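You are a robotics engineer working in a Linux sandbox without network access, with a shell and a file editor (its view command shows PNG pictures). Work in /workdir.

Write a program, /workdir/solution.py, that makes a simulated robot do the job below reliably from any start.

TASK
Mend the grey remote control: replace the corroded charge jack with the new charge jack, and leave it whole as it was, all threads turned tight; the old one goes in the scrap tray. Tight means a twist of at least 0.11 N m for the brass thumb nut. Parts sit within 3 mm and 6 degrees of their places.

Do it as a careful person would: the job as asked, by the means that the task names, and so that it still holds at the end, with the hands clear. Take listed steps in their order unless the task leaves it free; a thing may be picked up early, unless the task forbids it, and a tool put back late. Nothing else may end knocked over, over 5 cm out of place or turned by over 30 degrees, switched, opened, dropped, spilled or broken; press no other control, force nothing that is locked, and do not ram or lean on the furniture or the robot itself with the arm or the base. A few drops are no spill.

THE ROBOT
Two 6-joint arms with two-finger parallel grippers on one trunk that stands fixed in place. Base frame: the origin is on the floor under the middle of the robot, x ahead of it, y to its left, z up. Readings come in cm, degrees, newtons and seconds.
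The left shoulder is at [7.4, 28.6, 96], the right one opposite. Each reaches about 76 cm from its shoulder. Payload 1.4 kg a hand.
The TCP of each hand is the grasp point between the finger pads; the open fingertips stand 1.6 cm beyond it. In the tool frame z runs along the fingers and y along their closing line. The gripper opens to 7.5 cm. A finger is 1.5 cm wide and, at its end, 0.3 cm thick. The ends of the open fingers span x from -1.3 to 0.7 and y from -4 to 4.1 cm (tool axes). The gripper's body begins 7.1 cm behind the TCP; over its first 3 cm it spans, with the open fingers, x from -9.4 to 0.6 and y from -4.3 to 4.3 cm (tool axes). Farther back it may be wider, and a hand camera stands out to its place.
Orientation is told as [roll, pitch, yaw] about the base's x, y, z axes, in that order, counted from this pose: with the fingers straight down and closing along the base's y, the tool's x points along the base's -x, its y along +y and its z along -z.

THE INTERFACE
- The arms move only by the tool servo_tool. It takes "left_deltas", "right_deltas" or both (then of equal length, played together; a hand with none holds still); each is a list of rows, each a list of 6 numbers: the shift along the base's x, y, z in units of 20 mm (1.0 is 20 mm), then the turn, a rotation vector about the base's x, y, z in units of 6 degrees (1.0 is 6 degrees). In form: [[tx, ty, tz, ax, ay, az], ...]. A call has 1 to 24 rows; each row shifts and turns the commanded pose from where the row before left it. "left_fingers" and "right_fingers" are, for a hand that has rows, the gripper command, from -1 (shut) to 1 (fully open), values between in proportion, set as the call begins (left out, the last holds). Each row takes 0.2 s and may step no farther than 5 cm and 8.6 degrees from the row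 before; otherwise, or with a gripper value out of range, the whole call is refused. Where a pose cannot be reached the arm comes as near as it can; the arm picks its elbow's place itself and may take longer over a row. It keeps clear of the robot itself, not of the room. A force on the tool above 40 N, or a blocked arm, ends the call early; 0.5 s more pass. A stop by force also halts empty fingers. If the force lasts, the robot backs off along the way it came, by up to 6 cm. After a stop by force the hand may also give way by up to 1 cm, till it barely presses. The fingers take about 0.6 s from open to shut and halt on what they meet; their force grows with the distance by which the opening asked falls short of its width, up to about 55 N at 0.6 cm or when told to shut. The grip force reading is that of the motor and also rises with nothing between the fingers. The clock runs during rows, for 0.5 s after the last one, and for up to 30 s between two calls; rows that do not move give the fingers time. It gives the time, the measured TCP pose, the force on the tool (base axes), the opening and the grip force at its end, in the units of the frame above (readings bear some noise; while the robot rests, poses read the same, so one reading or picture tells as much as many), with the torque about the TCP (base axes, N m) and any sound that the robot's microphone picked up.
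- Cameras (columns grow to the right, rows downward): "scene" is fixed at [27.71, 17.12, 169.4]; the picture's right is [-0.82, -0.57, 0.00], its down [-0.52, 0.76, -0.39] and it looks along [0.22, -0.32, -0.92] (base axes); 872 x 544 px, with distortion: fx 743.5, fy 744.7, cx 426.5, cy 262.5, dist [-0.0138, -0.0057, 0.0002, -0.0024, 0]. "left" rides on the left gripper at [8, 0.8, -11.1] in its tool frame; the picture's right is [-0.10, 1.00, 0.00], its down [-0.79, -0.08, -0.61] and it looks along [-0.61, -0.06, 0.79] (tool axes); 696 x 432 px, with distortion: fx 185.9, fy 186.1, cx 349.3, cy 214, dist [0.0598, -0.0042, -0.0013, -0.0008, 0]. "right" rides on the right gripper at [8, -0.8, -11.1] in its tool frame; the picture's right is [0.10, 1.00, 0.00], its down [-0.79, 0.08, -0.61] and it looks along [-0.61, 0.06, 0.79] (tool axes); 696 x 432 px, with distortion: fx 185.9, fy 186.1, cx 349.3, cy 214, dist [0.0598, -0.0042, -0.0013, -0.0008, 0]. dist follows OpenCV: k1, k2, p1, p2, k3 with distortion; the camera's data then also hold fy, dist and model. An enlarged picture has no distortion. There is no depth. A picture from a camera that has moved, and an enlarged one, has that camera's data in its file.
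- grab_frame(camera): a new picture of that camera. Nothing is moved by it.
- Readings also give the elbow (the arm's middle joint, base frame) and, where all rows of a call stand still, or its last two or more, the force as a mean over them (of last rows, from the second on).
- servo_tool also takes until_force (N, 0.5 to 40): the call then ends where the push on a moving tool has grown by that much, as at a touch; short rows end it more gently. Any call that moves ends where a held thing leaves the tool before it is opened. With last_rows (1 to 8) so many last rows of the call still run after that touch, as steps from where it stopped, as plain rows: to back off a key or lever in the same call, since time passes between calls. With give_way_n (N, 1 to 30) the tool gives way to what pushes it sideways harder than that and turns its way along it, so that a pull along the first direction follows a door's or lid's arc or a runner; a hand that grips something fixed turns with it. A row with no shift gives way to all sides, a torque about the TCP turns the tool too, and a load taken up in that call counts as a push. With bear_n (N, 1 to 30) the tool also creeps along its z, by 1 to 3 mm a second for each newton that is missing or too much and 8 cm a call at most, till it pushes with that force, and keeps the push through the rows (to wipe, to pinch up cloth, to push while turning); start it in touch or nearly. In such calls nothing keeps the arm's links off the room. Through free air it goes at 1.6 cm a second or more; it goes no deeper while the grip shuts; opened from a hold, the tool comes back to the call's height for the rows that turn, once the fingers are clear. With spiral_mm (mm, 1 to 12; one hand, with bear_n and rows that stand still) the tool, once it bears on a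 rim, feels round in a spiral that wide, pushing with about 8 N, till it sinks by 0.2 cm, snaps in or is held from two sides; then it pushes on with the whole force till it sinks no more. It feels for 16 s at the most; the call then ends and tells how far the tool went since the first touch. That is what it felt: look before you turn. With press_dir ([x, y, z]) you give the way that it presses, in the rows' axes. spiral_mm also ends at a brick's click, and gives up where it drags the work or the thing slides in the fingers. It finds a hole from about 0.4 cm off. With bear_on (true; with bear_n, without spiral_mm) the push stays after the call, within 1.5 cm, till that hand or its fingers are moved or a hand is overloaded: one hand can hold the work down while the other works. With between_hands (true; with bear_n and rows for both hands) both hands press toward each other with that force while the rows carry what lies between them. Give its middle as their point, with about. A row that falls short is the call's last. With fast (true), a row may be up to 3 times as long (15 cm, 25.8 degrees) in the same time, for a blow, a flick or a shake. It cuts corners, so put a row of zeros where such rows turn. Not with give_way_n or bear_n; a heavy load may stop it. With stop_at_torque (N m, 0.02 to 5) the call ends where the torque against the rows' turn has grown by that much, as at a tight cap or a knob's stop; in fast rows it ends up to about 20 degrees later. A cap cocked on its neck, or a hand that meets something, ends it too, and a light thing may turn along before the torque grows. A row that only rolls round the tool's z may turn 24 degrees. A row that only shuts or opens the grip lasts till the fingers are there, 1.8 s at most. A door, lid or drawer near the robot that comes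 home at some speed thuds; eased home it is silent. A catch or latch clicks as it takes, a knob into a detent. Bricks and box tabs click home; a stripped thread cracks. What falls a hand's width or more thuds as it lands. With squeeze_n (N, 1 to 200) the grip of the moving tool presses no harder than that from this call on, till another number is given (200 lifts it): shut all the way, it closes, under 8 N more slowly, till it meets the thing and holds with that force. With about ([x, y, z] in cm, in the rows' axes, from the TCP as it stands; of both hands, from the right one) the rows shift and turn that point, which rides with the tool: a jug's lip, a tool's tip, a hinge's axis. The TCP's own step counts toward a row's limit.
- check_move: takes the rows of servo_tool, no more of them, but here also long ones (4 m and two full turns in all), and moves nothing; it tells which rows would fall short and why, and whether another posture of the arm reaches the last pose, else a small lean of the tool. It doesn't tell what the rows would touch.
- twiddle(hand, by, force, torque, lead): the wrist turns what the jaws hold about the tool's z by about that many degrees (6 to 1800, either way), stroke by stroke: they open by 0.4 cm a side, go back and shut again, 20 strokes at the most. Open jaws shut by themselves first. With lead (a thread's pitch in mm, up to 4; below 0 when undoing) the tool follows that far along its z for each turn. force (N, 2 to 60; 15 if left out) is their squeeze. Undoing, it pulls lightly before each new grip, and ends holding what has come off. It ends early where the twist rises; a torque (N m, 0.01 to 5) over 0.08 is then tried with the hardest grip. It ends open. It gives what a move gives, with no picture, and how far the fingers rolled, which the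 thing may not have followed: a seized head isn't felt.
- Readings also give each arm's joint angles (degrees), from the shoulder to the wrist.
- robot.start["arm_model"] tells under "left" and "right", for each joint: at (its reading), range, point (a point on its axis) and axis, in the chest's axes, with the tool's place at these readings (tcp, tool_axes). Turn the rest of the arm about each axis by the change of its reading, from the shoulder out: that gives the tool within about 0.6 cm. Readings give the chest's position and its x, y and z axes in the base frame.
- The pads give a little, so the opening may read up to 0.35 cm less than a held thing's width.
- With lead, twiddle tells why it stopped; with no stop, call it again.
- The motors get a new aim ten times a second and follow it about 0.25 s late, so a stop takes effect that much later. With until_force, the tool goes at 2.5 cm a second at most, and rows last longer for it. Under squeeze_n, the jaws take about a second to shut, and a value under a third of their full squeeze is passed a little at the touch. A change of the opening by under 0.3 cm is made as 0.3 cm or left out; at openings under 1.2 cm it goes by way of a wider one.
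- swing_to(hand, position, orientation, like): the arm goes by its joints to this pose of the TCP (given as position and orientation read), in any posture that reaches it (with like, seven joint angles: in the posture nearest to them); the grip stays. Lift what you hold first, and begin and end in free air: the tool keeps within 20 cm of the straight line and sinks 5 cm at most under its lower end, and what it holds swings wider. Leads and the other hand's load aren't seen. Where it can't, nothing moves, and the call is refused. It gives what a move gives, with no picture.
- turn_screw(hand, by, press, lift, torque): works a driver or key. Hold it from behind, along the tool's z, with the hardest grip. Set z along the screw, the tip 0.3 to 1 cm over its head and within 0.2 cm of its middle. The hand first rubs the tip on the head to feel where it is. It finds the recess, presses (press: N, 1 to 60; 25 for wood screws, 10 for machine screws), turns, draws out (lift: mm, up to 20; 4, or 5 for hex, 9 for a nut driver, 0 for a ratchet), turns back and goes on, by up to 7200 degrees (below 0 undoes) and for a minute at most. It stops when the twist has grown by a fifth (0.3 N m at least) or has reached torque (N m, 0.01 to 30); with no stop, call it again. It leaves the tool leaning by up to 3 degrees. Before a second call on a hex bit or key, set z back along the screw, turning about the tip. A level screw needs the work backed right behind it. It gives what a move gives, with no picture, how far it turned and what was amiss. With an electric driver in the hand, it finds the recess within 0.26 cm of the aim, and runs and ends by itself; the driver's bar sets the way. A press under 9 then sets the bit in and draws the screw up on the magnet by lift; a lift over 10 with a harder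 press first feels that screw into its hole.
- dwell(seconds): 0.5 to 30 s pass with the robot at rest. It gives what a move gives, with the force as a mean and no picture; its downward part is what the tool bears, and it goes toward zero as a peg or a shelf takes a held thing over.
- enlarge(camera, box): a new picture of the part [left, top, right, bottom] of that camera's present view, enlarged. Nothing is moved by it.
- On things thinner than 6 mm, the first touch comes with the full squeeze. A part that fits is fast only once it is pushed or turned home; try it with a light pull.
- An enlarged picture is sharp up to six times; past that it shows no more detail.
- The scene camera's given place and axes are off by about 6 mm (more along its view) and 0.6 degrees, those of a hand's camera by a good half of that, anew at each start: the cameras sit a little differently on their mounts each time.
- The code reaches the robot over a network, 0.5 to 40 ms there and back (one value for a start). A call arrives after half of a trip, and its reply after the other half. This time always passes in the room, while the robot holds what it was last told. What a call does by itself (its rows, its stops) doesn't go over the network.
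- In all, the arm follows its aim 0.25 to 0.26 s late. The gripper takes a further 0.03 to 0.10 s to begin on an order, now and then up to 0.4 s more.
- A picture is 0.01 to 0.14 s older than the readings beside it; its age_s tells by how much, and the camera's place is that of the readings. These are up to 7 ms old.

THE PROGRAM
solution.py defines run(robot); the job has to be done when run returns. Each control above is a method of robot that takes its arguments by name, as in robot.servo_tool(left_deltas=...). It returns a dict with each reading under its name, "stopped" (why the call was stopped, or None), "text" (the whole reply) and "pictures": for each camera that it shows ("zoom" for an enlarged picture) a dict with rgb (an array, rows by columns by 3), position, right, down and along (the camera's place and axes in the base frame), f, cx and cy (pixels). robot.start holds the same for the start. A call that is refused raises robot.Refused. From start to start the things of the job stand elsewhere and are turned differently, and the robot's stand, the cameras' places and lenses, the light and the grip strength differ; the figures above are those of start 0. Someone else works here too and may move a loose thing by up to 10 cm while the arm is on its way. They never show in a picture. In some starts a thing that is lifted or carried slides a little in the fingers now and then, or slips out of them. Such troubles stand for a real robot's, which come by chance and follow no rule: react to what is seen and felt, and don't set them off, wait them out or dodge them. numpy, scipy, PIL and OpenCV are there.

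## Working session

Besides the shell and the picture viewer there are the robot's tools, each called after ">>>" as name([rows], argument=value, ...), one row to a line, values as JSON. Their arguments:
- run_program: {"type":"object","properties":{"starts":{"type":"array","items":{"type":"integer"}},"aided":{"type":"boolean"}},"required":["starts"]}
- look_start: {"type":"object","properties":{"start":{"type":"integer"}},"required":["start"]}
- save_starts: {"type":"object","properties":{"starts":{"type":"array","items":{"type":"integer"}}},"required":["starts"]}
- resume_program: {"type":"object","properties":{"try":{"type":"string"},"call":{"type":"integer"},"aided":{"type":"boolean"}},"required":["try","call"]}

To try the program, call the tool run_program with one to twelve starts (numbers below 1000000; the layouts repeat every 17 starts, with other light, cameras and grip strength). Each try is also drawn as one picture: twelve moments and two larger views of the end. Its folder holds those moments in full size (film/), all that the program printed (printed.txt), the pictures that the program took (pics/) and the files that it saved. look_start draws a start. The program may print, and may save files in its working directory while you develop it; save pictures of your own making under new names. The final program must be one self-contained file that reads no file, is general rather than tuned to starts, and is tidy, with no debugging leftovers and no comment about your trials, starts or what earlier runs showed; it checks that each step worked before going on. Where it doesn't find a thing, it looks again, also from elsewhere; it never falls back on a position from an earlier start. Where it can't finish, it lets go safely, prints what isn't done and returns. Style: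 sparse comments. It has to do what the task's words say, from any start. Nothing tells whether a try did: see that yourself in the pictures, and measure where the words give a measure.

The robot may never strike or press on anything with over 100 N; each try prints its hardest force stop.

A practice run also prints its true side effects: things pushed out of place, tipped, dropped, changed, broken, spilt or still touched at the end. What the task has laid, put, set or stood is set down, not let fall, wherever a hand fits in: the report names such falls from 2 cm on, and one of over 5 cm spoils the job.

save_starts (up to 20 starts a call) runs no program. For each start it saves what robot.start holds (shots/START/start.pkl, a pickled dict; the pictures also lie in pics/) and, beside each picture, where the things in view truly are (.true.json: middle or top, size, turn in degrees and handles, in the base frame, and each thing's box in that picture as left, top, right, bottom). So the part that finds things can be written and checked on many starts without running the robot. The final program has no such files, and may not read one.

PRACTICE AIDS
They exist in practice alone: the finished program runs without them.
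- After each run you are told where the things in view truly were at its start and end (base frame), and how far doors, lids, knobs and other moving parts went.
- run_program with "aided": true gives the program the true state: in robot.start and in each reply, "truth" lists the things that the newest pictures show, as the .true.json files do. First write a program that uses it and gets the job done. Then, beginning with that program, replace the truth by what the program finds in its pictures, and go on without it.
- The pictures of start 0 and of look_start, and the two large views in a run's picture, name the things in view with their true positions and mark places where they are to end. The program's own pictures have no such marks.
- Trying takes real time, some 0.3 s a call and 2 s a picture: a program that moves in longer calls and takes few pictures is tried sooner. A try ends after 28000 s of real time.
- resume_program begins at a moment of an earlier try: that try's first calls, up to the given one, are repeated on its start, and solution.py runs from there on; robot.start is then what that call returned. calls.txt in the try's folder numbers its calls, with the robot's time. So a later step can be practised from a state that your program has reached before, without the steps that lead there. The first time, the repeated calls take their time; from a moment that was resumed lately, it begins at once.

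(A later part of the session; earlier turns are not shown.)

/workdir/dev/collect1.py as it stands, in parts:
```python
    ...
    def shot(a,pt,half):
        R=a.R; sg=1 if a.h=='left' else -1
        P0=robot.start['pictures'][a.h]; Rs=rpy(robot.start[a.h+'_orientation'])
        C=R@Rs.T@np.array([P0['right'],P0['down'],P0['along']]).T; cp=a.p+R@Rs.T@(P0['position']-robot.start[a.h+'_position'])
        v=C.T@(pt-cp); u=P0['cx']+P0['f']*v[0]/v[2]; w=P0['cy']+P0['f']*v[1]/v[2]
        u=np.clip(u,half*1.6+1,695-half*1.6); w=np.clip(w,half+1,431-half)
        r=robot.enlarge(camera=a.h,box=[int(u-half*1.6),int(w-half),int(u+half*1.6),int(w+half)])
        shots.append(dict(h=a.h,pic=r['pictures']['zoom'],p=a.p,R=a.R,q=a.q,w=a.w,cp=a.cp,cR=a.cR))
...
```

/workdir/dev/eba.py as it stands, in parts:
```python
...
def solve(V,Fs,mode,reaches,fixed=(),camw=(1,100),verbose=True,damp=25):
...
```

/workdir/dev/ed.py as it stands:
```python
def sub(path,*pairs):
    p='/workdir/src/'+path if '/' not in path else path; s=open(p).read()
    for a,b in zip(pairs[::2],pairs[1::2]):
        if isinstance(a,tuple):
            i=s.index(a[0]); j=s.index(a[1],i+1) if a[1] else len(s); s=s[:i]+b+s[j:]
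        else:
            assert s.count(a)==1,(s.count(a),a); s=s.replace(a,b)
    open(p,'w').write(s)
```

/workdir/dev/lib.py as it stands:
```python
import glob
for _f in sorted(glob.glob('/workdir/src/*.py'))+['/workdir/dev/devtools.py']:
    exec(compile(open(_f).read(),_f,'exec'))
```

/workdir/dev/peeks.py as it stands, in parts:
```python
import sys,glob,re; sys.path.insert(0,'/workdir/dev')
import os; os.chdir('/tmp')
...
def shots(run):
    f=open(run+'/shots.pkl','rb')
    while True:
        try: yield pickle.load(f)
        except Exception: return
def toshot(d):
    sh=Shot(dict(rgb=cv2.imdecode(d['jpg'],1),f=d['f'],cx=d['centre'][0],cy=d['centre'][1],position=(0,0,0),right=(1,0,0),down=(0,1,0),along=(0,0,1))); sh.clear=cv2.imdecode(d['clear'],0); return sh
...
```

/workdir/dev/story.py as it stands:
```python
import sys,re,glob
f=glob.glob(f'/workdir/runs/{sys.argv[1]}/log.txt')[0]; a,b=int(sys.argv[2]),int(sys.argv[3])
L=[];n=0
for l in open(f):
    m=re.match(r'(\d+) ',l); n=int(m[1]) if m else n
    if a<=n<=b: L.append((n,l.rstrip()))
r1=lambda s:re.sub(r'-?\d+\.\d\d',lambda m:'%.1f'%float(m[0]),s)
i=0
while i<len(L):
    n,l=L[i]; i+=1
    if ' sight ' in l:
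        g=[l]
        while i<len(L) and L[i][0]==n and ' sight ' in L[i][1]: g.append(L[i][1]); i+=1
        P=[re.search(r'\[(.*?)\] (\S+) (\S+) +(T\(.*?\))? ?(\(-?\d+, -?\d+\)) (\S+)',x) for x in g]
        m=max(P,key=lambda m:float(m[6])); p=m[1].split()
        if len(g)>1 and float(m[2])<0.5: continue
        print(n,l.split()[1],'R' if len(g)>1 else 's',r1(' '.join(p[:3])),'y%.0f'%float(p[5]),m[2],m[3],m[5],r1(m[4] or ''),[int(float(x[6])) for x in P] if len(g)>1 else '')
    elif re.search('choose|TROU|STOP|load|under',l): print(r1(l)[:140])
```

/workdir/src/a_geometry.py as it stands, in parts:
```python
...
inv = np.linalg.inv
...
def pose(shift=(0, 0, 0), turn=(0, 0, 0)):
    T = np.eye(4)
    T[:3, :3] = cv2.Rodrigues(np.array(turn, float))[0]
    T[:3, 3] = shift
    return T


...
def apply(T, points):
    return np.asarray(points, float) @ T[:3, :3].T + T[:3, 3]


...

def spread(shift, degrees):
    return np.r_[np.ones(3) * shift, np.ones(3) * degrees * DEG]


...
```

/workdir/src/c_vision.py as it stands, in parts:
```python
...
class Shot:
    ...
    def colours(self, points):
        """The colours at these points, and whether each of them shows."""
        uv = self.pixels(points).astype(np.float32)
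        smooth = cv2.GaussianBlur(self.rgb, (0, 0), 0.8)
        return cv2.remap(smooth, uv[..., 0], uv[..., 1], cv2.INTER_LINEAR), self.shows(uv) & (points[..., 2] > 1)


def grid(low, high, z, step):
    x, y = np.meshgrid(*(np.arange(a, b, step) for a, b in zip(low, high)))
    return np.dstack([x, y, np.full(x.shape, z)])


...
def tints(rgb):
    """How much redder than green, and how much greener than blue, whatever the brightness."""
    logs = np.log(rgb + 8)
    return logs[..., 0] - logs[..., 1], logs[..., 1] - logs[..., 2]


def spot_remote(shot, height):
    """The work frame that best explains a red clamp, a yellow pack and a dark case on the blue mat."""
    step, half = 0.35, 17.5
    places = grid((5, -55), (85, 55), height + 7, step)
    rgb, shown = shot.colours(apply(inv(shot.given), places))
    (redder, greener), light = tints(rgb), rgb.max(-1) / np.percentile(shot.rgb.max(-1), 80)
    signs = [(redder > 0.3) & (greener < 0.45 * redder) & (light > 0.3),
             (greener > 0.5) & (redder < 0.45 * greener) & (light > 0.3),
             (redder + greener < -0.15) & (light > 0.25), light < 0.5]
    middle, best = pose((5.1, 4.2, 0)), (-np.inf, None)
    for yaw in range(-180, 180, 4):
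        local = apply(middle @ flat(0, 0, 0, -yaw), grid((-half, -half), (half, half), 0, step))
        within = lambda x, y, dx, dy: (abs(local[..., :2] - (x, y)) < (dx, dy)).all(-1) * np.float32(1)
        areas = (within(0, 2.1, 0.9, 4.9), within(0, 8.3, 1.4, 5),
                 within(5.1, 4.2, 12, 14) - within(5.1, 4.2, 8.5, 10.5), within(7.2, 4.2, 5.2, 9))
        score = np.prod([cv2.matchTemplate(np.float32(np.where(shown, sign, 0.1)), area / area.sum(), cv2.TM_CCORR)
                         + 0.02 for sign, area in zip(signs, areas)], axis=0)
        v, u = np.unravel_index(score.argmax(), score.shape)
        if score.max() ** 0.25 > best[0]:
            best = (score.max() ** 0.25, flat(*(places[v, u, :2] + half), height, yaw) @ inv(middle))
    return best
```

>>> run_program(starts=[714,718,719,721,723,725,726,729], aided=true)

```text
start 714: the program ran to its end; ended at 1123 s after 617 calls; force stops 0; side effects: none; picture: runs/084_start714/film.png
truly, at the start (base frame, cm): yellow battery pack middle [46.9, -7.1, 81.5], turned -90.0 degrees; red pack clamp middle [46.9, -13.3, 82.4], turned -90.0 degrees; new charge jack middle [43.1, 4.7, 75.9], turned 171.0 degrees; brass thumb nut middle [46.9, -15.4, 83.2], turned -90.0 degrees; scrap tray top [53.6, 10.2, 75.6], turned 58.0 degrees; scrap tray middle [53.6, 10.2, 76.1], turned 58.0 degrees; grey remote control middle [52.9, -11.2, 79.4], turned -90.0 degrees; repair board middle [52.5, -13.2, 76.2], turned -90.0 degrees
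truly, at the end (base frame, cm): yellow battery pack middle [40.6, 10.6, 76.6], turned -120.0 degrees; red pack clamp middle [42.6, -34.2, 76.1], turned -90.0 degrees; new charge jack middle [42.8, 3.7, 75.9], turned -90.0 degrees; brass thumb nut middle [52.3, -33.2, 75.9], turned 48.0 degrees; corroded charge jack middle [53.8, 10.6, 76.3], turned -90.0 degrees; scrap tray top [53.6, 10.2, 75.6], turned 57.0 degrees; scrap tray middle [53.6, 10.2, 76.1], turned 57.0 degrees; grey remote control middle [53.0, -11.2, 79.4], turned -90.0 degrees; repair board middle [52.5, -13.2, 76.2], turned -90.0 degrees; repair leaflet middle [79.4, -8.0, 87.3], turned -88.0 degrees; red tape gun middle [72.4, 25.9, 76.9], turned 2.0 degrees; brown carton right bottom flap middle [60.3, 44.5, 74.4], turned to -0.0 degrees (shut 90.0, open 0.0)
truly, parts that move: brown carton right bottom flap turns from 90 (shut) to 0 (open) degrees: -0 at the start, -0 to -0 on the way, -0 at the end; brown carton back bottom flap turns from 90 (shut) to 0 (open) degrees: 0 at the start, 0 to 0 on the way, 0 at the end; brown carton right wall turns from 90 (shut) to 0 (open) degrees: 2 at the start, 2 to 2 on the way, 2 at the end; brown carton front bottom flap turns from 90 (shut) to 0 (open) degrees: 0 at the start, 0 to 0 on the way, 0 at the end; brown carton back wall turns from 90 (shut) to 0 (open) degrees: 178 at the start, 178 to 178 on the way, 178 at the end; brown carton right top flap turns from 90 (shut) to 0 (open) degrees: -0 at the start, -0 to -0 on the way, -0 at the end
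hide@265 T(-3.40 2.07 0.00 y-0 t0) get@350 ->T(-3.40 2.07 0.00 y-0 t0) hide@357 T(-3.20 4.57 0.00 y-0 t0) get@492 ->T(-3.20 4.57 -0.05 y-0 t0) pick@515

start 718: the program ran to its end; ended at 888 s after 525 calls; force stops 0; side effects: none; picture: runs/084_start718/film.png
truly, at the start (base frame, cm): yellow battery pack middle [46.9, -7.1, 81.5], turned -90.0 degrees; red pack clamp middle [46.9, -13.3, 82.4], turned -90.0 degrees; new charge jack middle [43.5, 2.3, 75.9], turned 14.0 degrees; brass thumb nut middle [46.9, -15.4, 83.2], turned -90.0 degrees; scrap tray top [51.8, 10.2, 75.6], turned 36.0 degrees; grey remote control middle [52.9, -11.2, 79.4], turned -90.0 degrees; repair board middle [52.5, -13.2, 76.2], turned -90.0 degrees; scrap tray middle [51.8, 10.2, 76.1], turned 36.0 degrees
truly, at the end (base frame, cm): yellow battery pack middle [39.9, 11.5, 76.6], turned -90.0 degrees; red pack clamp middle [43.3, -32.2, 76.1], turned -90.0 degrees; new charge jack middle [41.1, 2.8, 75.9], turned -90.0 degrees; brass thumb nut middle [53.0, -33.6, 75.9], turned 54.0 degrees; corroded charge jack middle [51.9, 10.1, 76.3], turned -90.0 degrees; scrap tray top [51.8, 10.2, 75.6], turned 36.0 degrees; scrap tray middle [51.8, 10.2, 76.1], turned 36.0 degrees; grey remote control middle [52.9, -11.2, 79.4], turned -90.0 degrees; repair board middle [52.5, -13.2, 76.2], turned -90.0 degrees; red tape gun middle [72.4, 25.9, 76.9], turned 2.0 degrees
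truly, parts that move: brown carton right bottom flap turns from 90 (shut) to 0 (open) degrees: -0 at the start, -0 to -0 on the way, -0 at the end; brown carton back bottom flap turns from 90 (shut) to 0 (open) degrees: 0 at the start, 0 to 0 on the way, 0 at the end; brown carton front bottom flap turns from 90 (shut) to 0 (open) degrees: 0 at the start, 0 to 0 on the way, 0 at the end; brown carton right wall turns from 90 (shut) to 0 (open) degrees: 2 at the start, 2 to 2 on the way, 2 at the end; brown carton back wall turns from 90 (shut) to 0 (open) degrees: 178 at the start, 178 to 178 on the way, 178 at the end; brown carton right top flap turns from 90 (shut) to 0 (open) degrees: -0 at the start, -0 to -0 on the way, -0 at the end; brown carton left bottom flap turns from 90 (shut) to 0 (open) degrees: 0 at the start, 0 to 0 on the way, 0 at the end
hide@245 T(-2.80 5.77 0.00 y-0 t0) get@311 ->T(-5.80 3.27 0.00 y23 t0) hide@464 T(-1.90 20.17 0.00 y1 t0) get@503 ->T(-1.90 20.17 0.00 y1 t0) pick@503

start 719: the program ran to its end; ended at 1710 s after 1085 calls; force stops 0; side effects: none; picture: runs/084_start719/film.png
truly, at the start (base frame, cm): yellow battery pack middle [46.9, -7.1, 81.5], turned -90.0 degrees; red pack clamp middle [46.9, -13.3, 82.4], turned -90.0 degrees; new charge jack middle [41.2, -3.4, 75.9], turned -146.0 degrees; brass thumb nut middle [46.9, -15.4, 83.2], turned -90.0 degrees; scrap tray top [54.9, 10.0, 75.6], turned -103.0 degrees; grey remote control middle [52.9, -11.2, 79.4], turned -90.0 degrees; repair board middle [52.5, -13.2, 76.2], turned -90.0 degrees; scrap tray middle [54.9, 10.0, 76.1], turned -103.0 degrees
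truly, at the end (base frame, cm): yellow battery pack middle [40.0, 8.8, 76.6], turned -90.0 degrees; red pack clamp middle [39.6, -24.0, 76.1], turned -60.0 degrees; brass thumb nut middle [52.8, -33.2, 75.9], turned 53.0 degrees; corroded charge jack middle [55.0, 10.1, 76.3], turned -90.0 degrees; scrap tray top [54.9, 10.0, 75.6], turned -103.0 degrees; grey remote control middle [52.9, -11.1, 79.4], turned -90.0 degrees; repair board middle [52.5, -13.2, 76.2], turned -90.0 degrees; repair leaflet middle [84.3, -11.3, 87.3], turned -79.0 degrees; scrap tray middle [54.9, 10.0, 76.1], turned -103.0 degrees; orange t-shirt middle [70.7, -57.6, 77.7], its own corners (two of the hem, then the upper outer ends) [[72.7, -63.1, 74.3], [69.0, -57.7, 74.1], [72.5, -48.4, 74.1], [75.7, -55.5, 74.1]], the middle of its top edge [72.4, -53.7, 79.3], 17% lying open; brown carton right bottom flap middle [60.3, 44.5, 74.4], turned to -0.0 degrees (shut 90.0, open 0.0); brown carton back bottom flap middle [59.9, 47.5, 75.1], turned to 0.0 degrees (shut 90.0, open 0.0)
truly, parts that move: brown carton right bottom flap turns from 90 (shut) to 0 (open) degrees: -0 at the start, -0 to -0 on the way, -0 at the end; brown carton back bottom flap turns from 90 (shut) to 0 (open) degrees: 0 at the start, 0 to 0 on the way, 0 at the end; brown carton right wall turns from 90 (shut) to 0 (open) degrees: 2 at the start, 2 to 2 on the way, 2 at the end; brown carton back wall turns from 90 (shut) to 0 (open) degrees: 178 at the start, 178 to 178 on the way, 178 at the end; brown carton right top flap turns from 90 (shut) to 0 (open) degrees: -0 at the start, -0 to -0 on the way, -0 at the end; brown carton front bottom flap turns from 90 (shut) to 0 (open) degrees: 0 at the start, 0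 to 0 on the way, 0 at the end
hide@239 T(-3.30 0.27 0.00 y-0 t0) get@326 ->T(-3.30 0.27 0.00 y-0 t0) hide@332 T(1.40 11.97 0.00 y91 t0) get@463 [737 the new jack was not found] [968 the new jack was not found] [1083 no hand gets at it there] GAVE UP

start 721: the program ran to its end; ended at 726 s after 533 calls; force stops 0; side effects: mend pack is still touched; picture: runs/084_start721/film.png
truly, at the start (base frame, cm): yellow battery pack middle [41.9, -12.1, 81.5], turned -90.0 degrees; red pack clamp middle [41.9, -18.3, 82.4], turned -90.0 degrees; new charge jack middle [44.1, -1.1, 75.9], turned 178.0 degrees; brass thumb nut middle [41.9, -20.4, 83.2], turned -90.0 degrees; scrap tray top [52.0, 3.3, 75.6], turned -90.0 degrees; grey remote control middle [47.9, -16.2, 79.4], turned -90.0 degrees; repair board middle [47.5, -18.2, 76.2], turned -90.0 degrees; scrap tray middle [52.0, 3.3, 76.1], turned -90.0 degrees
truly, at the end (base frame, cm): yellow battery pack middle [42.2, -12.2, 82.5], turned -102.0 degrees; red pack clamp middle [38.1, -37.4, 76.1], turned -90.0 degrees; new charge jack middle [44.1, -1.1, 75.9], turned 178.0 degrees; brass thumb nut middle [48.1, -38.5, 75.9], turned -13.0 degrees; corroded charge jack middle [41.9, -8.3, 79.2], turned -90.0 degrees; scrap tray top [52.0, 3.2, 75.6], turned -90.0 degrees; grey remote control middle [47.9, -16.4, 79.3], turned -90.0 degrees; repair board middle [47.5, -18.2, 76.2], turned -90.0 degrees; scrap tray middle [52.0, 3.2, 76.1], turned -90.0 degrees; repair leaflet middle [75.4, -14.6, 87.3], turned -90.0 degrees; red tape gun middle [67.4, 20.9, 76.9], turned 2.0 degrees
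truly, parts that move: brown carton right bottom flap turns from 90 (shut) to 0 (open) degrees: -0 at the start, -0 to -0 on the way, -0 at the end; brown carton back bottom flap turns from 90 (shut) to 0 (open) degrees: 0 at the start, 0 to 0 on the way, 0 at the end; brown carton front bottom flap turns from 90 (shut) to 0 (open) degrees: 0 at the start, 0 to 0 on the way, 0 at the end; brown carton back wall turns from 90 (shut) to 0 (open) degrees: 178 at the start, 178 to 178 on the way, 178 at the end; brown carton right wall turns from 90 (shut) to 0 (open) degrees: 2 at the start, 2 to 2 on the way, 2 at the end; brown carton left bottom flap turns from 90 (shut) to 0 (open) degrees: 0 at the start, 0 to 0 on the way, 0 at the end; brown carton left wall turns from 90 (shut) to 0 (open) degrees: 2 at the start, 2 to 2 on the way, 2 at the end; brown carton right top flap turns from 90 (shut) to 0 (open) degrees: -0 at the start, -0 to -0 on the way, -0 at the end
[214 the left arm stopped: stopped in row 6 (left hand): the held] [294 the battery pack was not found] [376 the battery pack was not found] [447 the fingers do not get round the corroded jack] [481 the left arm stopped: stopped in row 3 (left hand): the held] [487 the left arm stopped: stopped in row 1 (left hand): the held] [531 the left arm stopped: stopped in row 4 (left hand): the held] GAVE UP Traceback (most recent call last):
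  File "solution.py", line 53, in run
    for i in range(5): assert att(i,i,S[i][1])
                              ~~~^^^^^^^^^^^^^
AssertionError

start 723: the program ran to its end; ended at 1775 s after 1194 calls; force stops 0; side effects: none; picture: runs/084_start723/film.png
truly, at the start (base frame, cm): yellow battery pack middle [41.9, 8.0, 81.5], turned -90.0 degrees; red pack clamp middle [41.9, 1.7, 82.4], turned -90.0 degrees; new charge jack middle [36.9, 10.7, 75.9], turned -84.0 degrees; brass thumb nut middle [41.9, -0.4, 83.2], turned -90.0 degrees; scrap tray top [44.9, 26.5, 75.6], turned 45.0 degrees; scrap tray middle [44.9, 26.5, 76.1], turned 45.0 degrees; grey remote control middle [47.9, 3.8, 79.4], turned -90.0 degrees; repair board middle [47.5, 1.8, 76.2], turned -90.0 degrees
truly, at the end (base frame, cm): yellow battery pack middle [34.6, 23.8, 76.6], turned -90.0 degrees; red pack clamp middle [36.5, -16.8, 76.1], turned -61.0 degrees; new charge jack middle [51.9, 12.4, 75.9], turned 113.0 degrees; brass thumb nut middle [47.9, -18.3, 75.9], turned -64.0 degrees; corroded charge jack middle [44.9, 26.4, 76.3], turned -90.0 degrees; scrap tray top [44.9, 26.6, 75.6], turned 45.0 degrees; grey remote control middle [47.8, 4.0, 79.4], turned -90.0 degrees; repair board middle [47.5, 1.9, 76.2], turned -90.0 degrees; scrap tray middle [44.9, 26.6, 76.1], turned 45.0 degrees; repair leaflet middle [76.9, -0.5, 87.3], turned -87.0 degrees; orange t-shirt middle [65.8, -42.6, 77.7], its own corners (two of the hem, then the upper outer ends) [[67.8, -48.1, 74.3], [64.1, -42.7, 74.1], [67.5, -33.3, 74.1], [70.7, -40.5, 74.1]], the middle of its top edge [67.5, -38.7, 79.3], 17% lying open; brown carton right bottom flap middle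 [55.2, 59.5, 74.4], turned to -0.0 degrees (shut 90.0, open 0.0); brown carton back bottom flap middle [54.8, 62.5, 75.1], turned to 0.0 degrees (shut 90.0, open 0.0)
truly, parts that move: brown carton right bottom flap turns from 90 (shut) to 0 (open) degrees: -0 at the start, -0 to -0 on the way, -0 at the end; brown carton back bottom flap turns from 90 (shut) to 0 (open) degrees: 0 at the start, 0 to 0 on the way, 0 at the end; brown carton right wall turns from 90 (shut) to 0 (open) degrees: 2 at the start, 2 to 2 on the way, 2 at the end; brown carton back wall turns from 90 (shut) to 0 (open) degrees: 178 at the start, 178 to 178 on the way, 178 at the end; brown carton right top flap turns from 90 (shut) to 0 (open) degrees: -0 at the start, -0 to -0 on the way, -0 at the end
hide@245 T(9.10 12.57 0.00 y180 t0) get@360 [479 no hand gets at it there] [592 no hand gets at it there] ->T(10.70 15.57 0.00 y167 t0) hide@761 T(8.20 12.17 0.00 y180 t0) get@843 ->T(8.20 12.17 -0.05 y180 t0) pick@852 [852 no hand gets at it there] [1080 the new jack was not found] [1192 no hand gets at it there] GAVE UP

start 725: the program ran to its end; ended at 1446 s after 846 calls; force stops 0; side effects: none; picture: runs/084_start725/film.png
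truly, at the start (base frame, cm): yellow battery pack middle [41.9, -7.0, 81.5], turned -90.0 degrees; red pack clamp middle [41.9, -13.3, 82.4], turned -90.0 degrees; new charge jack middle [50.3, 1.2, 75.9], turned 93.0 degrees; brass thumb nut middle [41.9, -15.4, 83.2], turned -90.0 degrees; scrap tray top [52.0, 8.3, 75.6], turned -90.0 degrees; grey remote control middle [47.9, -11.2, 79.4], turned -90.0 degrees; scrap tray middle [52.0, 8.3, 76.1], turned -90.0 degrees; repair board middle [47.5, -13.2, 76.2], turned -90.0 degrees
truly, at the end (base frame, cm): yellow battery pack middle [34.7, 9.0, 76.6], turned -89.0 degrees; red pack clamp middle [35.8, -32.0, 76.1], turned -91.0 degrees; new charge jack middle [41.9, 9.1, 75.9], turned -90.0 degrees; brass thumb nut middle [47.6, -33.3, 75.9], turned 33.0 degrees; corroded charge jack middle [51.9, 8.0, 76.3], turned -90.0 degrees; scrap tray top [52.0, 8.3, 75.6], turned -90.0 degrees; scrap tray middle [52.0, 8.3, 76.1], turned -90.0 degrees; grey remote control middle [47.8, -11.0, 79.4], turned -90.0 degrees; repair board middle [47.5, -13.2, 76.2], turned -90.0 degrees; red tape gun middle [67.3, 25.9, 76.9], turned 2.0 degrees; brown carton right bottom flap middle [55.2, 44.5, 74.4], turned to -0.0 degrees (shut 90.0, open 0.0); repair leaflet middle [74.4, -14.3, 87.3], turned -88.0 degrees; brown carton back bottom flap middle [54.8, 47.5, 75.1], turned to 0.0 degrees (shut 90.0, open 0.0); brown carton right wall middle [63.0, 44.5, 74.4], turned to 2.0 degrees (shut 90.0, open 0.0); brown carton back wall middle [63.0, 47.5, 75.1], turned to 178.0 degrees (shut 90.0, open 0.0)
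truly, parts that move: brown carton right bottom flap turns from 90 (shut) to 0 (open) degrees: -0 at the start, -0 to -0 on the way, -0 at the end; brown carton back bottom flap turns from 90 (shut) to 0 (open) degrees: 0 at the start, 0 to 0 on the way, 0 at the end; brown carton right wall turns from 90 (shut) to 0 (open) degrees: 2 at the start, 2 to 2 on the way, 2 at the end; brown carton back wall turns from 90 (shut) to 0 (open) degrees: 178 at the start, 178 to 178 on the way, 178 at the end; brown carton right top flap turns from 90 (shut) to 0 (open) degrees: -0 at the start, -0 to -0 on the way, -0 at the end; brown carton front bottom flap turns from 90 (shut) to 0 (open) degrees: 0 at the start, 0 to 0 on the way, 0 at the end; brown carton left bottom flap turns from 90 (shut) to 0 (open) degrees: 0 at the start, 0 to 0 on the way, 0 at the end
hide@259 T(-2.00 4.47 0.00 y-90 t0) get@346 ->T(-5.90 0.17 0.00 y-130 t0) hide@503 [545 the left arm stopped: stopped in row 7 (left hand): the held] T(-1.60 4.97 0.00 y-89 t0) get@644 ->T(-6.30 1.87 0.00 y-165 t0) pick@798

start 726: the program ran to its end; ended at 1135 s after 742 calls; force stops 1, the hardest at 40 N; side effects: none; picture: runs/084_start726/film.png
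truly, at the start (base frame, cm): yellow battery pack middle [41.9, -2.1, 81.5], turned -90.0 degrees; red pack clamp middle [41.9, -8.3, 82.4], turned -90.0 degrees; new charge jack middle [48.7, 6.3, 75.9], turned 10.0 degrees; brass thumb nut middle [41.9, -10.4, 83.2], turned -90.0 degrees; scrap tray top [37.0, 13.0, 75.6], turned -29.0 degrees; scrap tray middle [37.0, 13.0, 76.1], turned -29.0 degrees; grey remote control middle [47.9, -6.2, 79.4], turned -90.0 degrees; repair board middle [47.5, -8.2, 76.2], turned -90.0 degrees
truly, at the end (base frame, cm): yellow battery pack middle [55.0, 14.5, 76.6], turned -89.0 degrees; red pack clamp middle [33.6, -16.4, 76.1], turned -61.0 degrees; new charge jack middle [51.0, 2.6, 75.9], turned 90.0 degrees; brass thumb nut middle [47.9, -28.8, 75.9], turned -112.0 degrees; corroded charge jack middle [36.6, 12.7, 76.3], turned -89.0 degrees; scrap tray top [37.0, 13.0, 75.6], turned -29.0 degrees; grey remote control middle [47.9, -6.1, 79.4], turned -90.0 degrees; repair board middle [47.5, -8.2, 76.2], turned -90.0 degrees; scrap tray middle [37.0, 13.0, 76.1], turned -29.0 degrees; repair leaflet middle [79.4, -3.8, 87.3], turned -84.0 degrees; orange t-shirt middle [65.7, -52.6, 77.7], its own corners (two of the hem, then the upper outer ends) [[67.7, -58.1, 74.3], [64.0, -52.7, 74.1], [67.5, -43.4, 74.1], [70.7, -50.5, 74.1]], the middle of its top edge [67.4, -48.7, 79.3], 17% lying open; brown carton right bottom flap middle [55.3, 49.5, 74.4], turned to -0.0 degrees (shut 90.0, open 0.0); brown carton back bottom flap middle [54.9, 52.5, 75.1], turned to 0.0 degrees (shut 90.0, open 0.0); brown carton right wall middle [63.0, 49.5, 74.4], turned to 2.0 degrees (shut 90.0, open 0.0)
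truly, parts that move: brown carton right bottom flap turns from 90 (shut) to 0 (open) degrees: -0 at the start, -0 to -0 on the way, -0 at the end; brown carton back bottom flap turns from 90 (shut) to 0 (open) degrees: 0 at the start, 0 to 0 on the way, 0 at the end; brown carton right wall turns from 90 (shut) to 0 (open) degrees: 2 at the start, 2 to 2 on the way, 2 at the end; brown carton back wall turns from 90 (shut) to 0 (open) degrees: 178 at the start, 178 to 178 on the way, 178 at the end; brown carton right top flap turns from 90 (shut) to 0 (open) degrees: -0 at the start, -0 to -0 on the way, -0 at the end; brown carton back top flap turns from 90 (shut) to 0 (open) degrees: 0 at the start, 0 to 0 on the way, 0 at the end
[199 the left arm stopped: stopped in row 5 (left hand): the held] hide@291 T(9.10 12.87 0.00 y180 t0) get@419 [523 no hand gets at it there] [632 no hand gets at it there] [740 no hand gets at it there] GAVE UP

start 729: the program ran to its end; ended at 630 s after 335 calls; force stops 0; side effects: none; picture: runs/084_start729/film.png
truly, at the start (base frame, cm): yellow battery pack middle [36.9, -7.0, 81.5], turned -90.0 degrees; red pack clamp middle [36.9, -13.3, 82.4], turned -90.0 degrees; new charge jack middle [31.1, -12.3, 75.9], turned 162.0 degrees; brass thumb nut middle [36.9, -15.4, 83.2], turned -90.0 degrees; scrap tray top [47.0, 8.3, 75.6], turned -90.0 degrees; grey remote control middle [42.9, -11.2, 79.4], turned -90.0 degrees; repair board middle [42.5, -13.2, 76.2], turned -90.0 degrees; scrap tray middle [47.0, 8.3, 76.1], turned -90.0 degrees
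truly, at the end (base frame, cm): yellow battery pack middle [29.6, 9.0, 76.6], turned -89.0 degrees; red pack clamp middle [32.6, -32.3, 76.1], turned -90.0 degrees; new charge jack middle [36.6, 13.0, 75.9], turned -90.0 degrees; brass thumb nut middle [42.4, -33.5, 75.9], turned -95.0 degrees; corroded charge jack middle [47.0, 7.8, 76.3], turned -90.0 degrees; scrap tray top [47.0, 8.3, 75.6], turned -90.0 degrees; scrap tray middle [47.0, 8.3, 76.1], turned -90.0 degrees; grey remote control middle [42.8, -11.0, 79.4], turned -90.0 degrees; repair board middle [42.5, -13.2, 76.2], turned -90.0 degrees; red tape gun middle [62.3, 25.9, 76.9], turned 2.0 degrees; brown carton right bottom flap middle [50.2, 44.5, 74.4], turned to -0.0 degrees (shut 90.0, open 0.0); brown carton back bottom flap middle [49.8, 47.5, 75.1], turned to 0.0 degrees (shut 90.0, open 0.0); brown carton right wall middle [58.0, 44.5, 74.4], turned to 2.0 degrees (shut 90.0, open 0.0); brown carton back wall middle [58.0, 47.5, 75.1], turned to 178.0 degrees (shut 90.0, open 0.0); brown carton right top flap middle [65.7, 44.5, 74.4], turned to -0.0 degrees (shut 90.0, open 0.0); orange t-shirt middle [60.8, -57.6, 77.7], its own corners (two of the hem, then the upper outer ends) [[62.8, -63.1, 74.3], [59.1, -57.7, 74.1], [62.5, -48.3, 74.1], [65.7, -55.5, 74.1]], the middle of its top edge [62.5, -53.7, 79.3], 17% lying open
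truly, parts that move: brown carton right bottom flap turns from 90 (shut) to 0 (open) degrees: -0 at the start, -0 to -0 on the way, -0 at the end; brown carton back bottom flap turns from 90 (shut) to 0 (open) degrees: 0 at the start, 0 to 0 on the way, 0 at the end; brown carton right wall turns from 90 (shut) to 0 (open) degrees: 2 at the start, 2 to 2 on the way, 2 at the end; brown carton back wall turns from 90 (shut) to 0 (open) degrees: 178 at the start, 178 to 178 on the way, 178 at the end; brown carton front bottom flap turns from 90 (shut) to 0 (open) degrees: 0 at the start, 0 to 0 on the way, 0 at the end; brown carton left bottom flap turns from 90 (shut) to 0 (open) degrees: 0 at the start, 0 to 0 on the way, 0 at the end; brown carton right top flap turns from 90 (shut) to 0 (open) degrees: -0 at the start, -0 to -0 on the way, -0 at the end
hide@246 T(-0.30 22.27 0.00 y-0 t0) get@296 ->T(-0.30 22.27 0.00 y-0 t0) hide@296 T(-0.10 25.17 0.00 y-0 t0) get@316 ->T(-0.10 25.17 0.00 y-0 t0) pick@316
```

```bash
cd /workdir && cp dev/solution_080.py solution.py; grep -n "=====" runs/084_start721/log.txt; grep -E "^(19[0-9]|20[0-9]|21[0-9]|22[0-9]) " runs/084_start721/log.txt | cut -c1-200 | tail -40; grep -E "STOP" runs/084_start721/log.txt | cut -c1-260
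```

```text
1:===== 0 0
28:===== 1 30
133:===== 2 155
155:===== 3 177
345:===== 4 392
190 l nudge [-0.10 -0.04 -0.05 0.15 -0.28 -0.03] [0.00 0.38 0.00 0.13 -0.31 0.00] [-0.01 0.35 -0.04 0.10 -0.14 -0.06]
191 l fix [0.11 0.06 -0.01 0.13 -0.00 -0.08] 0.71 245
192 l grip 2.82 33.20 
193 r anchor [0.01 0.02 0.00 0.00 -0.00 0.00] 
194 r travel [-0.24 -0.10 -0.17 -0.13 0.60 0.10] 
195 r fix [0.09 0.04 0.11 0.05 0.05 -0.23] 0.76 311
196 r go [0.15 0.03 -0.08 -0.04 -0.04 0.04] 
197 r fix [0.05 0.10 0.04 -0.10 0.05 -0.11] 0.78 290
198 r go [0.01 -0.06 -0.10 0.01 -0.26 -0.13] 
199 r drive [-0.20 0.13 -0.29 -0.04 -0.04 0.32] (0, 8, -22) [1.10 -6.50 20.80] 0.00 
200 l grip 2.80 55.20 
201 l drive [0.05 0.12 0.13 0.10 -0.09 0.14] [-0.65 1.13 4.00] [-0.80 1.40 -4.00] 2.80 
202 l drive [0.04 0.12 0.42 0.10 -0.09 0.14] [-0.97 1.69 6.00] [1.30 -0.50 -4.00] 2.80 
203 l drive [0.04 0.09 0.54 0.10 -0.10 0.14] [-1.30 2.26 8.00] [-0.30 -0.60 -7.00] 2.80 
204 l drive [0.27 -0.17 2.23 -0.94 -0.91 0.25] [-1.62 2.82 10.00] [2.00 -2.60 -2.70] 2.80 
205 r drive [-0.05 0.08 0.05 0.62 -0.49 -0.05] (0, 0, 0) [-0.20 -0.70 5.10] 0.00 
206 r go [0.13 0.08 0.27 -0.07 -0.15 -0.04] 
207 r go [0.21 -0.13 0.22 -0.12 -0.65 -0.12] 
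208 l fix [0.00 0.05 -0.26 -0.44 -0.15 -0.18] 0.66 239
208 l choose 1.13 7.29 [-7.00 25.27 3.07 -0.00 -27.14 -90.00]
209 r anchor [-0.01 0.04 -0.02 0.00 -0.00 0.10] 
210 r travel [0.04 -0.10 0.07 -0.15 -0.10 0.23] 
211 l anchor [0.00 0.02 -0.12 0.10 0.08 0.05] 
212 l STOP stopped in row 6 (left hand): the held thing left the tool; the commanded pose is now the measured one [0.80 -0.80 -1.50] 0.00 
213 l anchor [0.02 0.05 -0.11 0.11 0.08 0.15] 
214 r anchor [0.00 0.00 0.00 0.09 0.05 0.02] 
217 l anchor [0.00 0.05 -0.09 0.11 0.16 -0.01] 
218 l travel [-0.36 0.06 -0.46 0.59 0.27 -0.25] 
219 l moving [0.04 -0.07 0.10 -0.14 -0.01 -0.00]
221 l fix [0.30 -0.06 0.32 0.40 0.29 -0.09] 0.81 345
222 l sight battery pack [0.51 8.04 4.75 -0.14 0.02 -1.44] 0.44 1.00 T(0.10 8.37 5.30 y-1 t73) (0, 0) -16.00
223 l anchor [-0.03 -0.07 0.07 -0.00 -0.00 -0.10] 
224 l travel [0.54 -0.41 0.19 8.28 7.75 0.07] 
225 l fix [-0.24 0.19 -0.04 -0.13 0.17 0.07] 0.84 387
226 l moving [0.02 -0.08 0.11 0.01 -0.18 0.05]
212 l STOP stopped in row 6 (left hand): the held thing left the tool; the commanded pose is now the measured one [0.80 -0.80 -1.50] 0.00 
479 l STOP stopped in row 3 (left hand): the held thing left the tool; the commanded pose is now the measured one [-0.30 0.70 6.00] 2.62 
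485 l STOP stopped in row 1 (left hand): the held thing left the tool; the commanded pose is now the measured one [0.10 0.50 1.00] 2.61 
529 l STOP stopped in row 4 (left hand): the held thing left the tool; the commanded pose is now the measured one [0.10 0.20 4.90] 2.61 
```

View /workdir/runs/084_start721/film.png

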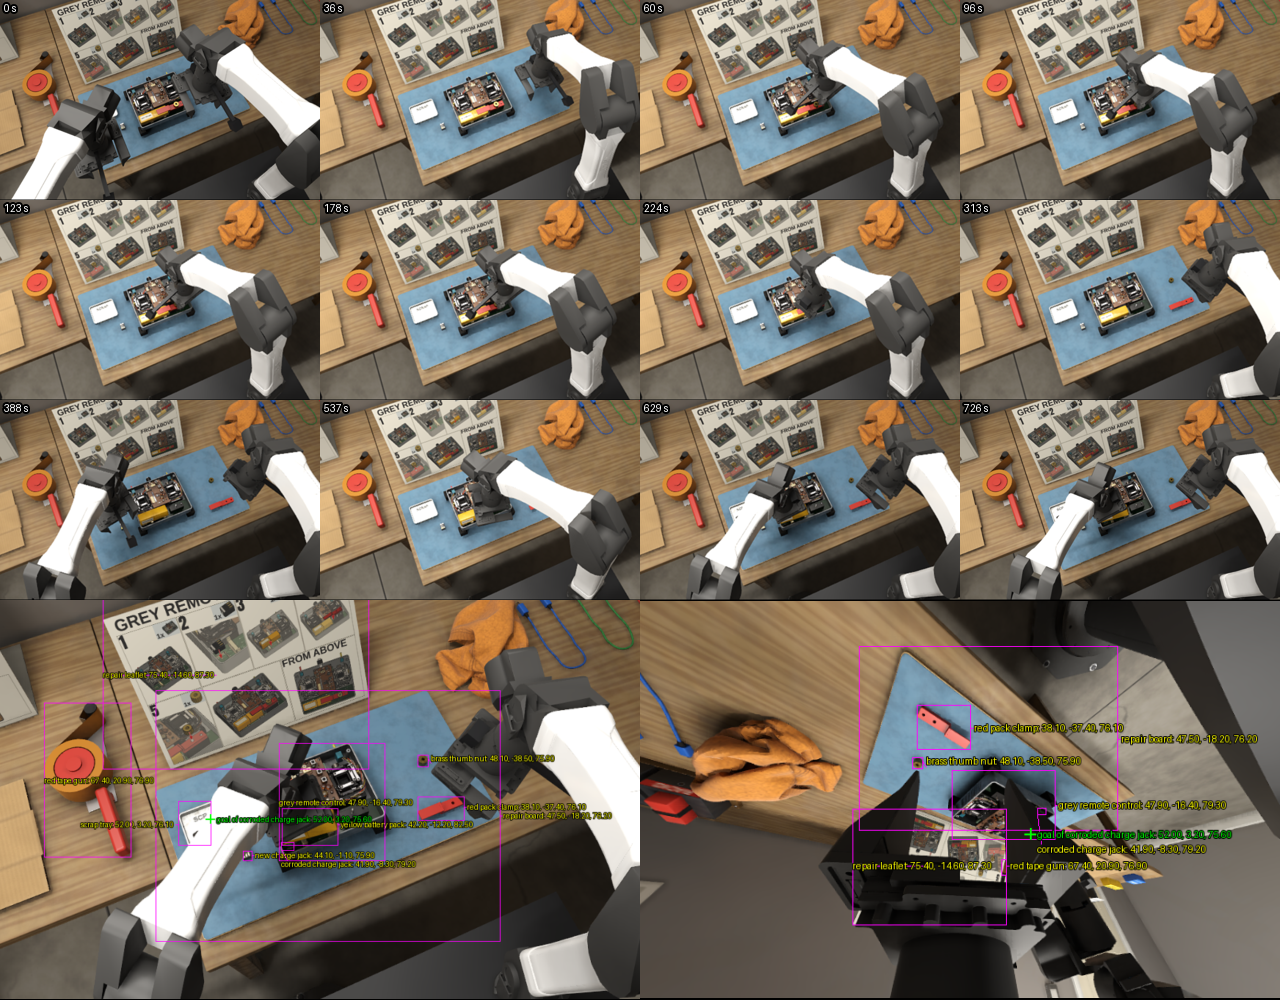

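```bash
cd /workdir && cat dev/slips.py | head -30; python dev/slips.py | tail -50 | cut -c1-220; python dev/story.py 084_start721 222 392 | tail -12
```

```text
import glob,re,sys
for f in sorted(glob.glob('/workdir/runs/*/log.txt')):
    L=open(f).read().split('\n'); step=''
    for i,l in enumerate(L):
        if l.startswith('====='): step=l[6:40]
        if ('STOP' in l and 'left the tool' in l) or ('TROUBLE' in l and 'slipped' in l):
            nxt=[m for m in L[i:i+400] if ' sight ' in m and 'T(' in m][:1]
            print(f.split('/')[3],step,'|',l[:40],'|',[x.split()[2] for x in L[i-3:i] if len(x.split())>2],'|',re.search(r'sight (\w+ \w+)',nxt[0])[1]+re.search(r'T\(.*?\)',nxt[0])[0] if nxt else '')
041_start4 1 take the thumb nut off 36 | 143 r STOP stopped in row 10 (right hand | ['go', 'park', 'anchor'] | thumb nutT(-11.30 -9.73 -1.10 y91 t90)
046_start21 6 put the battery pack back 346 | 360 l STOP stopped in row 9 (left hand): | ['go', 'load', 'anchor'] | battery packT(-3.70 27.17 -0.00 y-16 t90)
046_start3 8 screw the thumb nut tight 434 | 674 r STOP stopped in row 15 (right hand | ['fix', 'nudge', 'grip'] | thumb nutT(0.00 -0.03 7.30 y84 t0)
049_start15 drop 243 | 261 r STOP stopped in row 6 (right hand) | ['load', 'choose', 'anchor'] | new jackT(-6.10 2.67 0.00 y-91 t0)
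049_start18 8 699 | 743 r STOP stopped in row 14 (right hand | ['load', 'choose', 'anchor'] | thumb nutT(0.10 -24.33 0.10 y-106 t90)
049_start2 drop 683 | 696 r STOP stopped in row 5 (right hand) | ['go', 'load', 'anchor'] | thumb nutT(8.00 -14.33 0.00 y49 t180)
049_start5 6 451 | 512 l STOP stopped in row 7 (left hand): | ['go', 'load', 'anchor'] | battery packT(-3.20 24.77 -0.00 y141 t0)
064_start35 5 296 | 338 l STOP stopped in row 17 (left hand) | ['load', 'choose', 'anchor'] | new jackT(-2.30 28.17 0.00 y44 t0)
064_start39 5 294 | 339 l STOP stopped in row 7 (left hand): | ['anchor', 'travel', 'load'] | new jackT(-1.20 23.37 0.00 y180 t0)
064_start39 6 425 | 477 l STOP stopped in row 6 (left hand): | ['go', 'sight', 'grip'] | battery packT(-2.40 23.87 -0.00 y-179 t0)
064_start43 drop 416 | 429 l STOP stopped in row 15 (left hand) | ['go', 'load', 'anchor'] | battery packT(-4.70 22.97 -0.00 y-7 t0)
064_start43 6 456 | 601 l STOP stopped in row 10 (left hand) | ['nudge', 'nudge', 'grip'] | battery packT(-5.10 21.87 -0.00 y19 t0)
064_start46 5 283 | 384 l STOP stopped in row 7 (left hand): | ['load', 'choose', 'anchor'] | new jackT(0.90 22.07 0.00 y151 t180)
064_start46 6 789 | 841 l STOP stopped in row 5 (left hand): | ['go', 'load', 'anchor'] | battery packT(7.60 24.97 -0.00 y-19 t0)
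071_start500 4 put the corroded jack in the scr | 997 r STOP stopped in row 6 (right hand) | ['go', 'load', 'anchor'] | 
082_start606 hide 256 | 283 l STOP stopped in row 18 (left hand) | ['load', 'choose', 'anchor'] | new jackT(-1.80 19.27 0.00 y149 t180)
083_start710 3 151 | 186 l STOP stopped in row 24 (left hand) | ['travel', 'choose', 'anchor'] | battery packT(-7.20 24.07 -0.00 y-1 t0)
084_start721 3 177 | 212 l STOP stopped in row 6 (left hand): | ['anchor', 'travel', 'anchor'] | battery packT(0.10 8.37 5.30 y-1 t73)
084_start721 4 392 | 479 l STOP stopped in row 3 (left hand): | ['fix', 'nudge', 'nudge'] | 
084_start721 4 392 | 485 l STOP stopped in row 1 (left hand): | ['anchor', 'left', 'anchor'] | 
084_start721 4 392 | 529 l STOP stopped in row 4 (left hand): | ['nudge', 'nudge', 'fix'] | 
084_start725 hide 503 | 543 l STOP stopped in row 7 (left hand): | ['load', 'choose', 'anchor'] | new jackT(-1.70 22.17 0.00 y-0 t90)
084_start726 3 155 | 197 l STOP stopped in row 5 (left hand): | ['anchor', 'travel', 'anchor'] | battery packT(0.10 8.17 5.40 y3 t8)
222 l s 0.5 8.0 4.8 y-1 0.44 1.00 (0, 0) T(0.1 8.4 5.3 y-1 t73) 
230 l R 5.0 36.4 0.1 y-180 0.55 1.00 (0, -90) T(0.1 8.4 5.3 y-1 t73) [-56, -20, -4]
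265 r R 0.3 36.5 -0.7 y170 0.59 0.85 (0, -90) T(0.1 8.4 5.3 y-1 t73) [-37, -4, 7]
TROUBLE the battery pack was not found
306 l s 0.5 8.3 5.3 y-2 0.35 1.00 (0, 0) T(0.1 8.4 5.3 y-1 t73) 
312 l R 5.0 36.5 0.1 y-180 0.50 1.00 (0, -90) T(0.1 8.4 5.3 y-1 t73) [-38, -14, -12]
348 r R 0.4 36.5 -0.7 y170 0.61 0.84 (0, -90) T(0.1 8.4 5.3 y-1 t73) [-34, -8, 13]
TROUBLE the battery pack was not found
386 l s 0.5 8.1 4.5 y-1 0.45 1.00 (0, 0) T(0.1 8.4 5.3 y-1 t73) 
392 l R 4.8 36.2 0.6 y-180 0.68 1.00 (0, -90) T(0.1 8.4 5.3 y-1 t73) [-42, -20, 16]
```

```bash
cd /workdir && grep -l "" runs/*/printed.txt | wc -l; grep -E "While trying" runs/*/printed.txt | cut -c6-170 | sed 's/printed.txt:While trying to//' | awk '{k=$1; c[k]++; if (c[k]<=3) print}' | tail -70; ls runs | cut -c1-3 | uniq -c | tail -42 | awk '{printf "%s:%s ",$2,$1}'
```

```text
200
050_start200/ screw the thumb nut tight: the thumb nut has moved
050_start204/ put the corroded jack in the scrap tray: the right arm stopped: stopped in row 16 (left hand): the force on the tool passed 
050_start205/ put the corroded jack in the scrap tray: no hand has room there
050_start205/ put the corroded jack in the scrap tray: no hand has room there
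050_start205/ put the corroded jack in the scrap tray: no hand has room there
050_start208/ put the battery pack back: the left arm stopped: stopped in row 8 (left hand): the held thing left the tool; the commanded p
050_start208/ screw the thumb nut tight: the thumb nut has moved
050_start211/ fit the new jack: the new jack has moved
067_start400/ put the battery pack back: the battery pack has moved
067_start402/ fit the new jack: the new jack has moved
067_start402/ fit the new jack: the new jack has moved
067_start404/ screw the thumb nut tight: the thumb nut has moved
067_start408/ put the battery pack back: the left arm stopped: stopped in row 7 (left hand): the held thing left the tool; the commanded p
067_start408/ put the battery pack back: the left arm stopped: stopped in row 6 (left hand): the held thing left the tool; the commanded p
067_start410/ screw the thumb nut tight: the thumb nut has moved
068_start10077/ lift the battery pack out: the left arm stopped: stopped in row 19 (left hand): the held thing left the tool; the commande
068_start11089/ fit the new jack: the new jack has moved
068_start415/ put the corroded jack in the scrap tray: the fingers missed the corroded jack
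068_start415/ put the corroded jack in the scrap tray: the corroded jack was not found
068_start415/ put the corroded jack in the scrap tray: the corroded jack was not found
080_start603/ put the pack clamp back: the pack clamp has moved
080_start605/ put the pack clamp back: the pack clamp has moved
080_start606/ fit the new jack: the new jack has moved
080_start606/ fit the new jack: the new jack was not found
080_start606/ fit the new jack: the new jack was not found
080_start609/ take the thumb nut off: the right arm stopped: stopped in row 15 (right hand): the held thing left the tool; the commanded p
080_start609/ put the battery pack back: the battery pack has moved
043:1 044:1 045:1 046:12 047:1 048:1 049:8 050:12 051:1 052:1 053:1 054:1 055:1 056:1 057:1 058:1 059:1 060:1 061:1 062:1 063:1 064:8 065:12 066:1 067:12 068:12 069:1 070:6 071:8 072:1 073:1 074:1 075:1 076:1 077:1 078:1 079:1 080:12 081:1 082:2 083:8 084:8 
```

```bash
cd /workdir && python dev/show.py 084_start721 "n in (222,265,392,386) and tag=='sight'" 2 0.7
```

```text
4 [222, 265, 386, 392]
```

View /tmp/k.png

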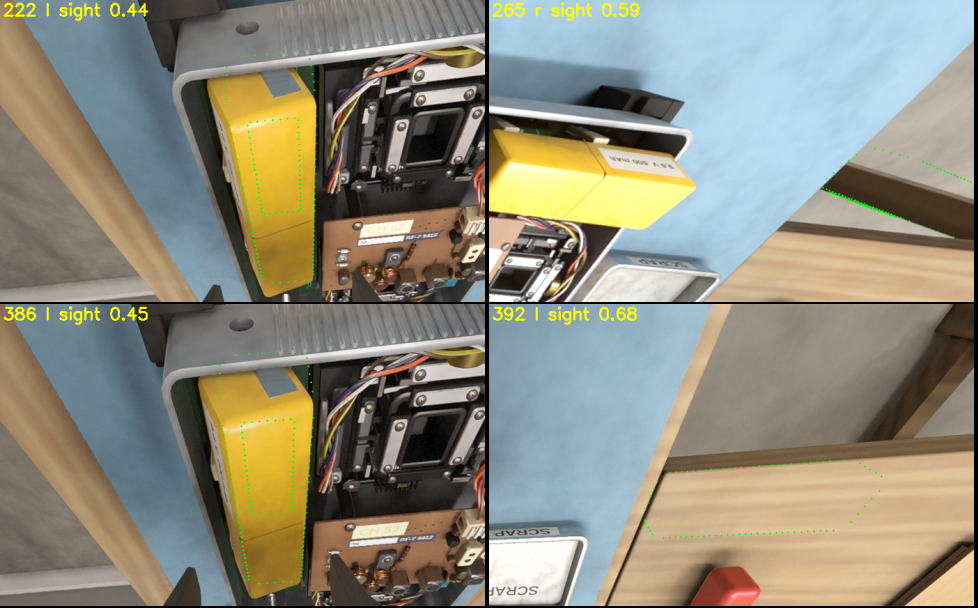

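```bash
cd /workdir && python - <<'EOF'
import sys; sys.path.insert(0,'dev')
from ed import sub
sub('a_geometry.py','''def spread(shift, degrees):''','''def crossing(rays):
    """The point nearest to these rays, each a start and a direction."""
    across = [np.eye(3) - np.outer(way, way) / (way @ way) for _, way in rays]
    return np.linalg.solve(sum(across), sum(A @ start for A, (start, _) in zip(across, rays)))


def spread(shift, degrees):''')
sub('c_vision.py','''def spot_remote(shot, height):''','''def is_red(rgb):
    redder, greener = tints(rgb)
    return (redder > 0.3) & (greener < 0.45 * redder)


def is_yellow(rgb):
    redder, greener = tints(rgb)
    return (greener > 0.5) & (redder < 0.45 * greener)


def spot_remote(shot, height):''',
('''    (redder, greener), light = tints(rgb)''','''    middle, best = pose('''),
'''    light = rgb.max(-1) / np.percentile(shot.rgb.max(-1), 80)
    signs = [is_red(rgb) & (light > 0.3), is_yellow(rgb) & (light > 0.3),
             (sum(tints(rgb)) < -0.15) & (light > 0.25), light < 0.5]
''')
EOF
cat > /tmp/hue.py <<'EOF'
import sys; sys.path.insert(0,'/workdir/dev')
from peeks import *
ims=[]
runs=sorted(glob.glob('/workdir/runs/08[34]*'))+sorted(glob.glob('/workdir/runs/064*'))
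for run in runs:
    for d in shots(run):
        if d['tag']=='fix' and d['h']==('left','right')[len(ims)%2]:
            places=grid((-7,-10),(17,18),7,0.15); rgb,shown=toshot(d).colours(apply(inv(d['tool']@inv(d['last']['r'][0])@d['mount']),places))
            im=rgb.copy()*.7; op=lambda m:cv2.morphologyEx((m&shown).astype(np.uint8),cv2.MORPH_OPEN,np.ones((3,3),np.uint8))>0
            im[op(is_red(rgb))]=(255,0,255); im[op(is_yellow(rgb))]=(0,255,0); im[~shown]*=.3
            im=np.ascontiguousarray(im.astype(np.uint8)[::-1,:,::-1]); cv2.putText(im,run[-3:],(2,11),0,.4,(0,255,255),1); ims.append(im); break
cv2.imwrite('/tmp/k.png',np.vstack([np.hstack(ims[i:i+8]) for i in range(0,24,8)]))
EOF
python /tmp/hue.py
```

```text
(no output)
```

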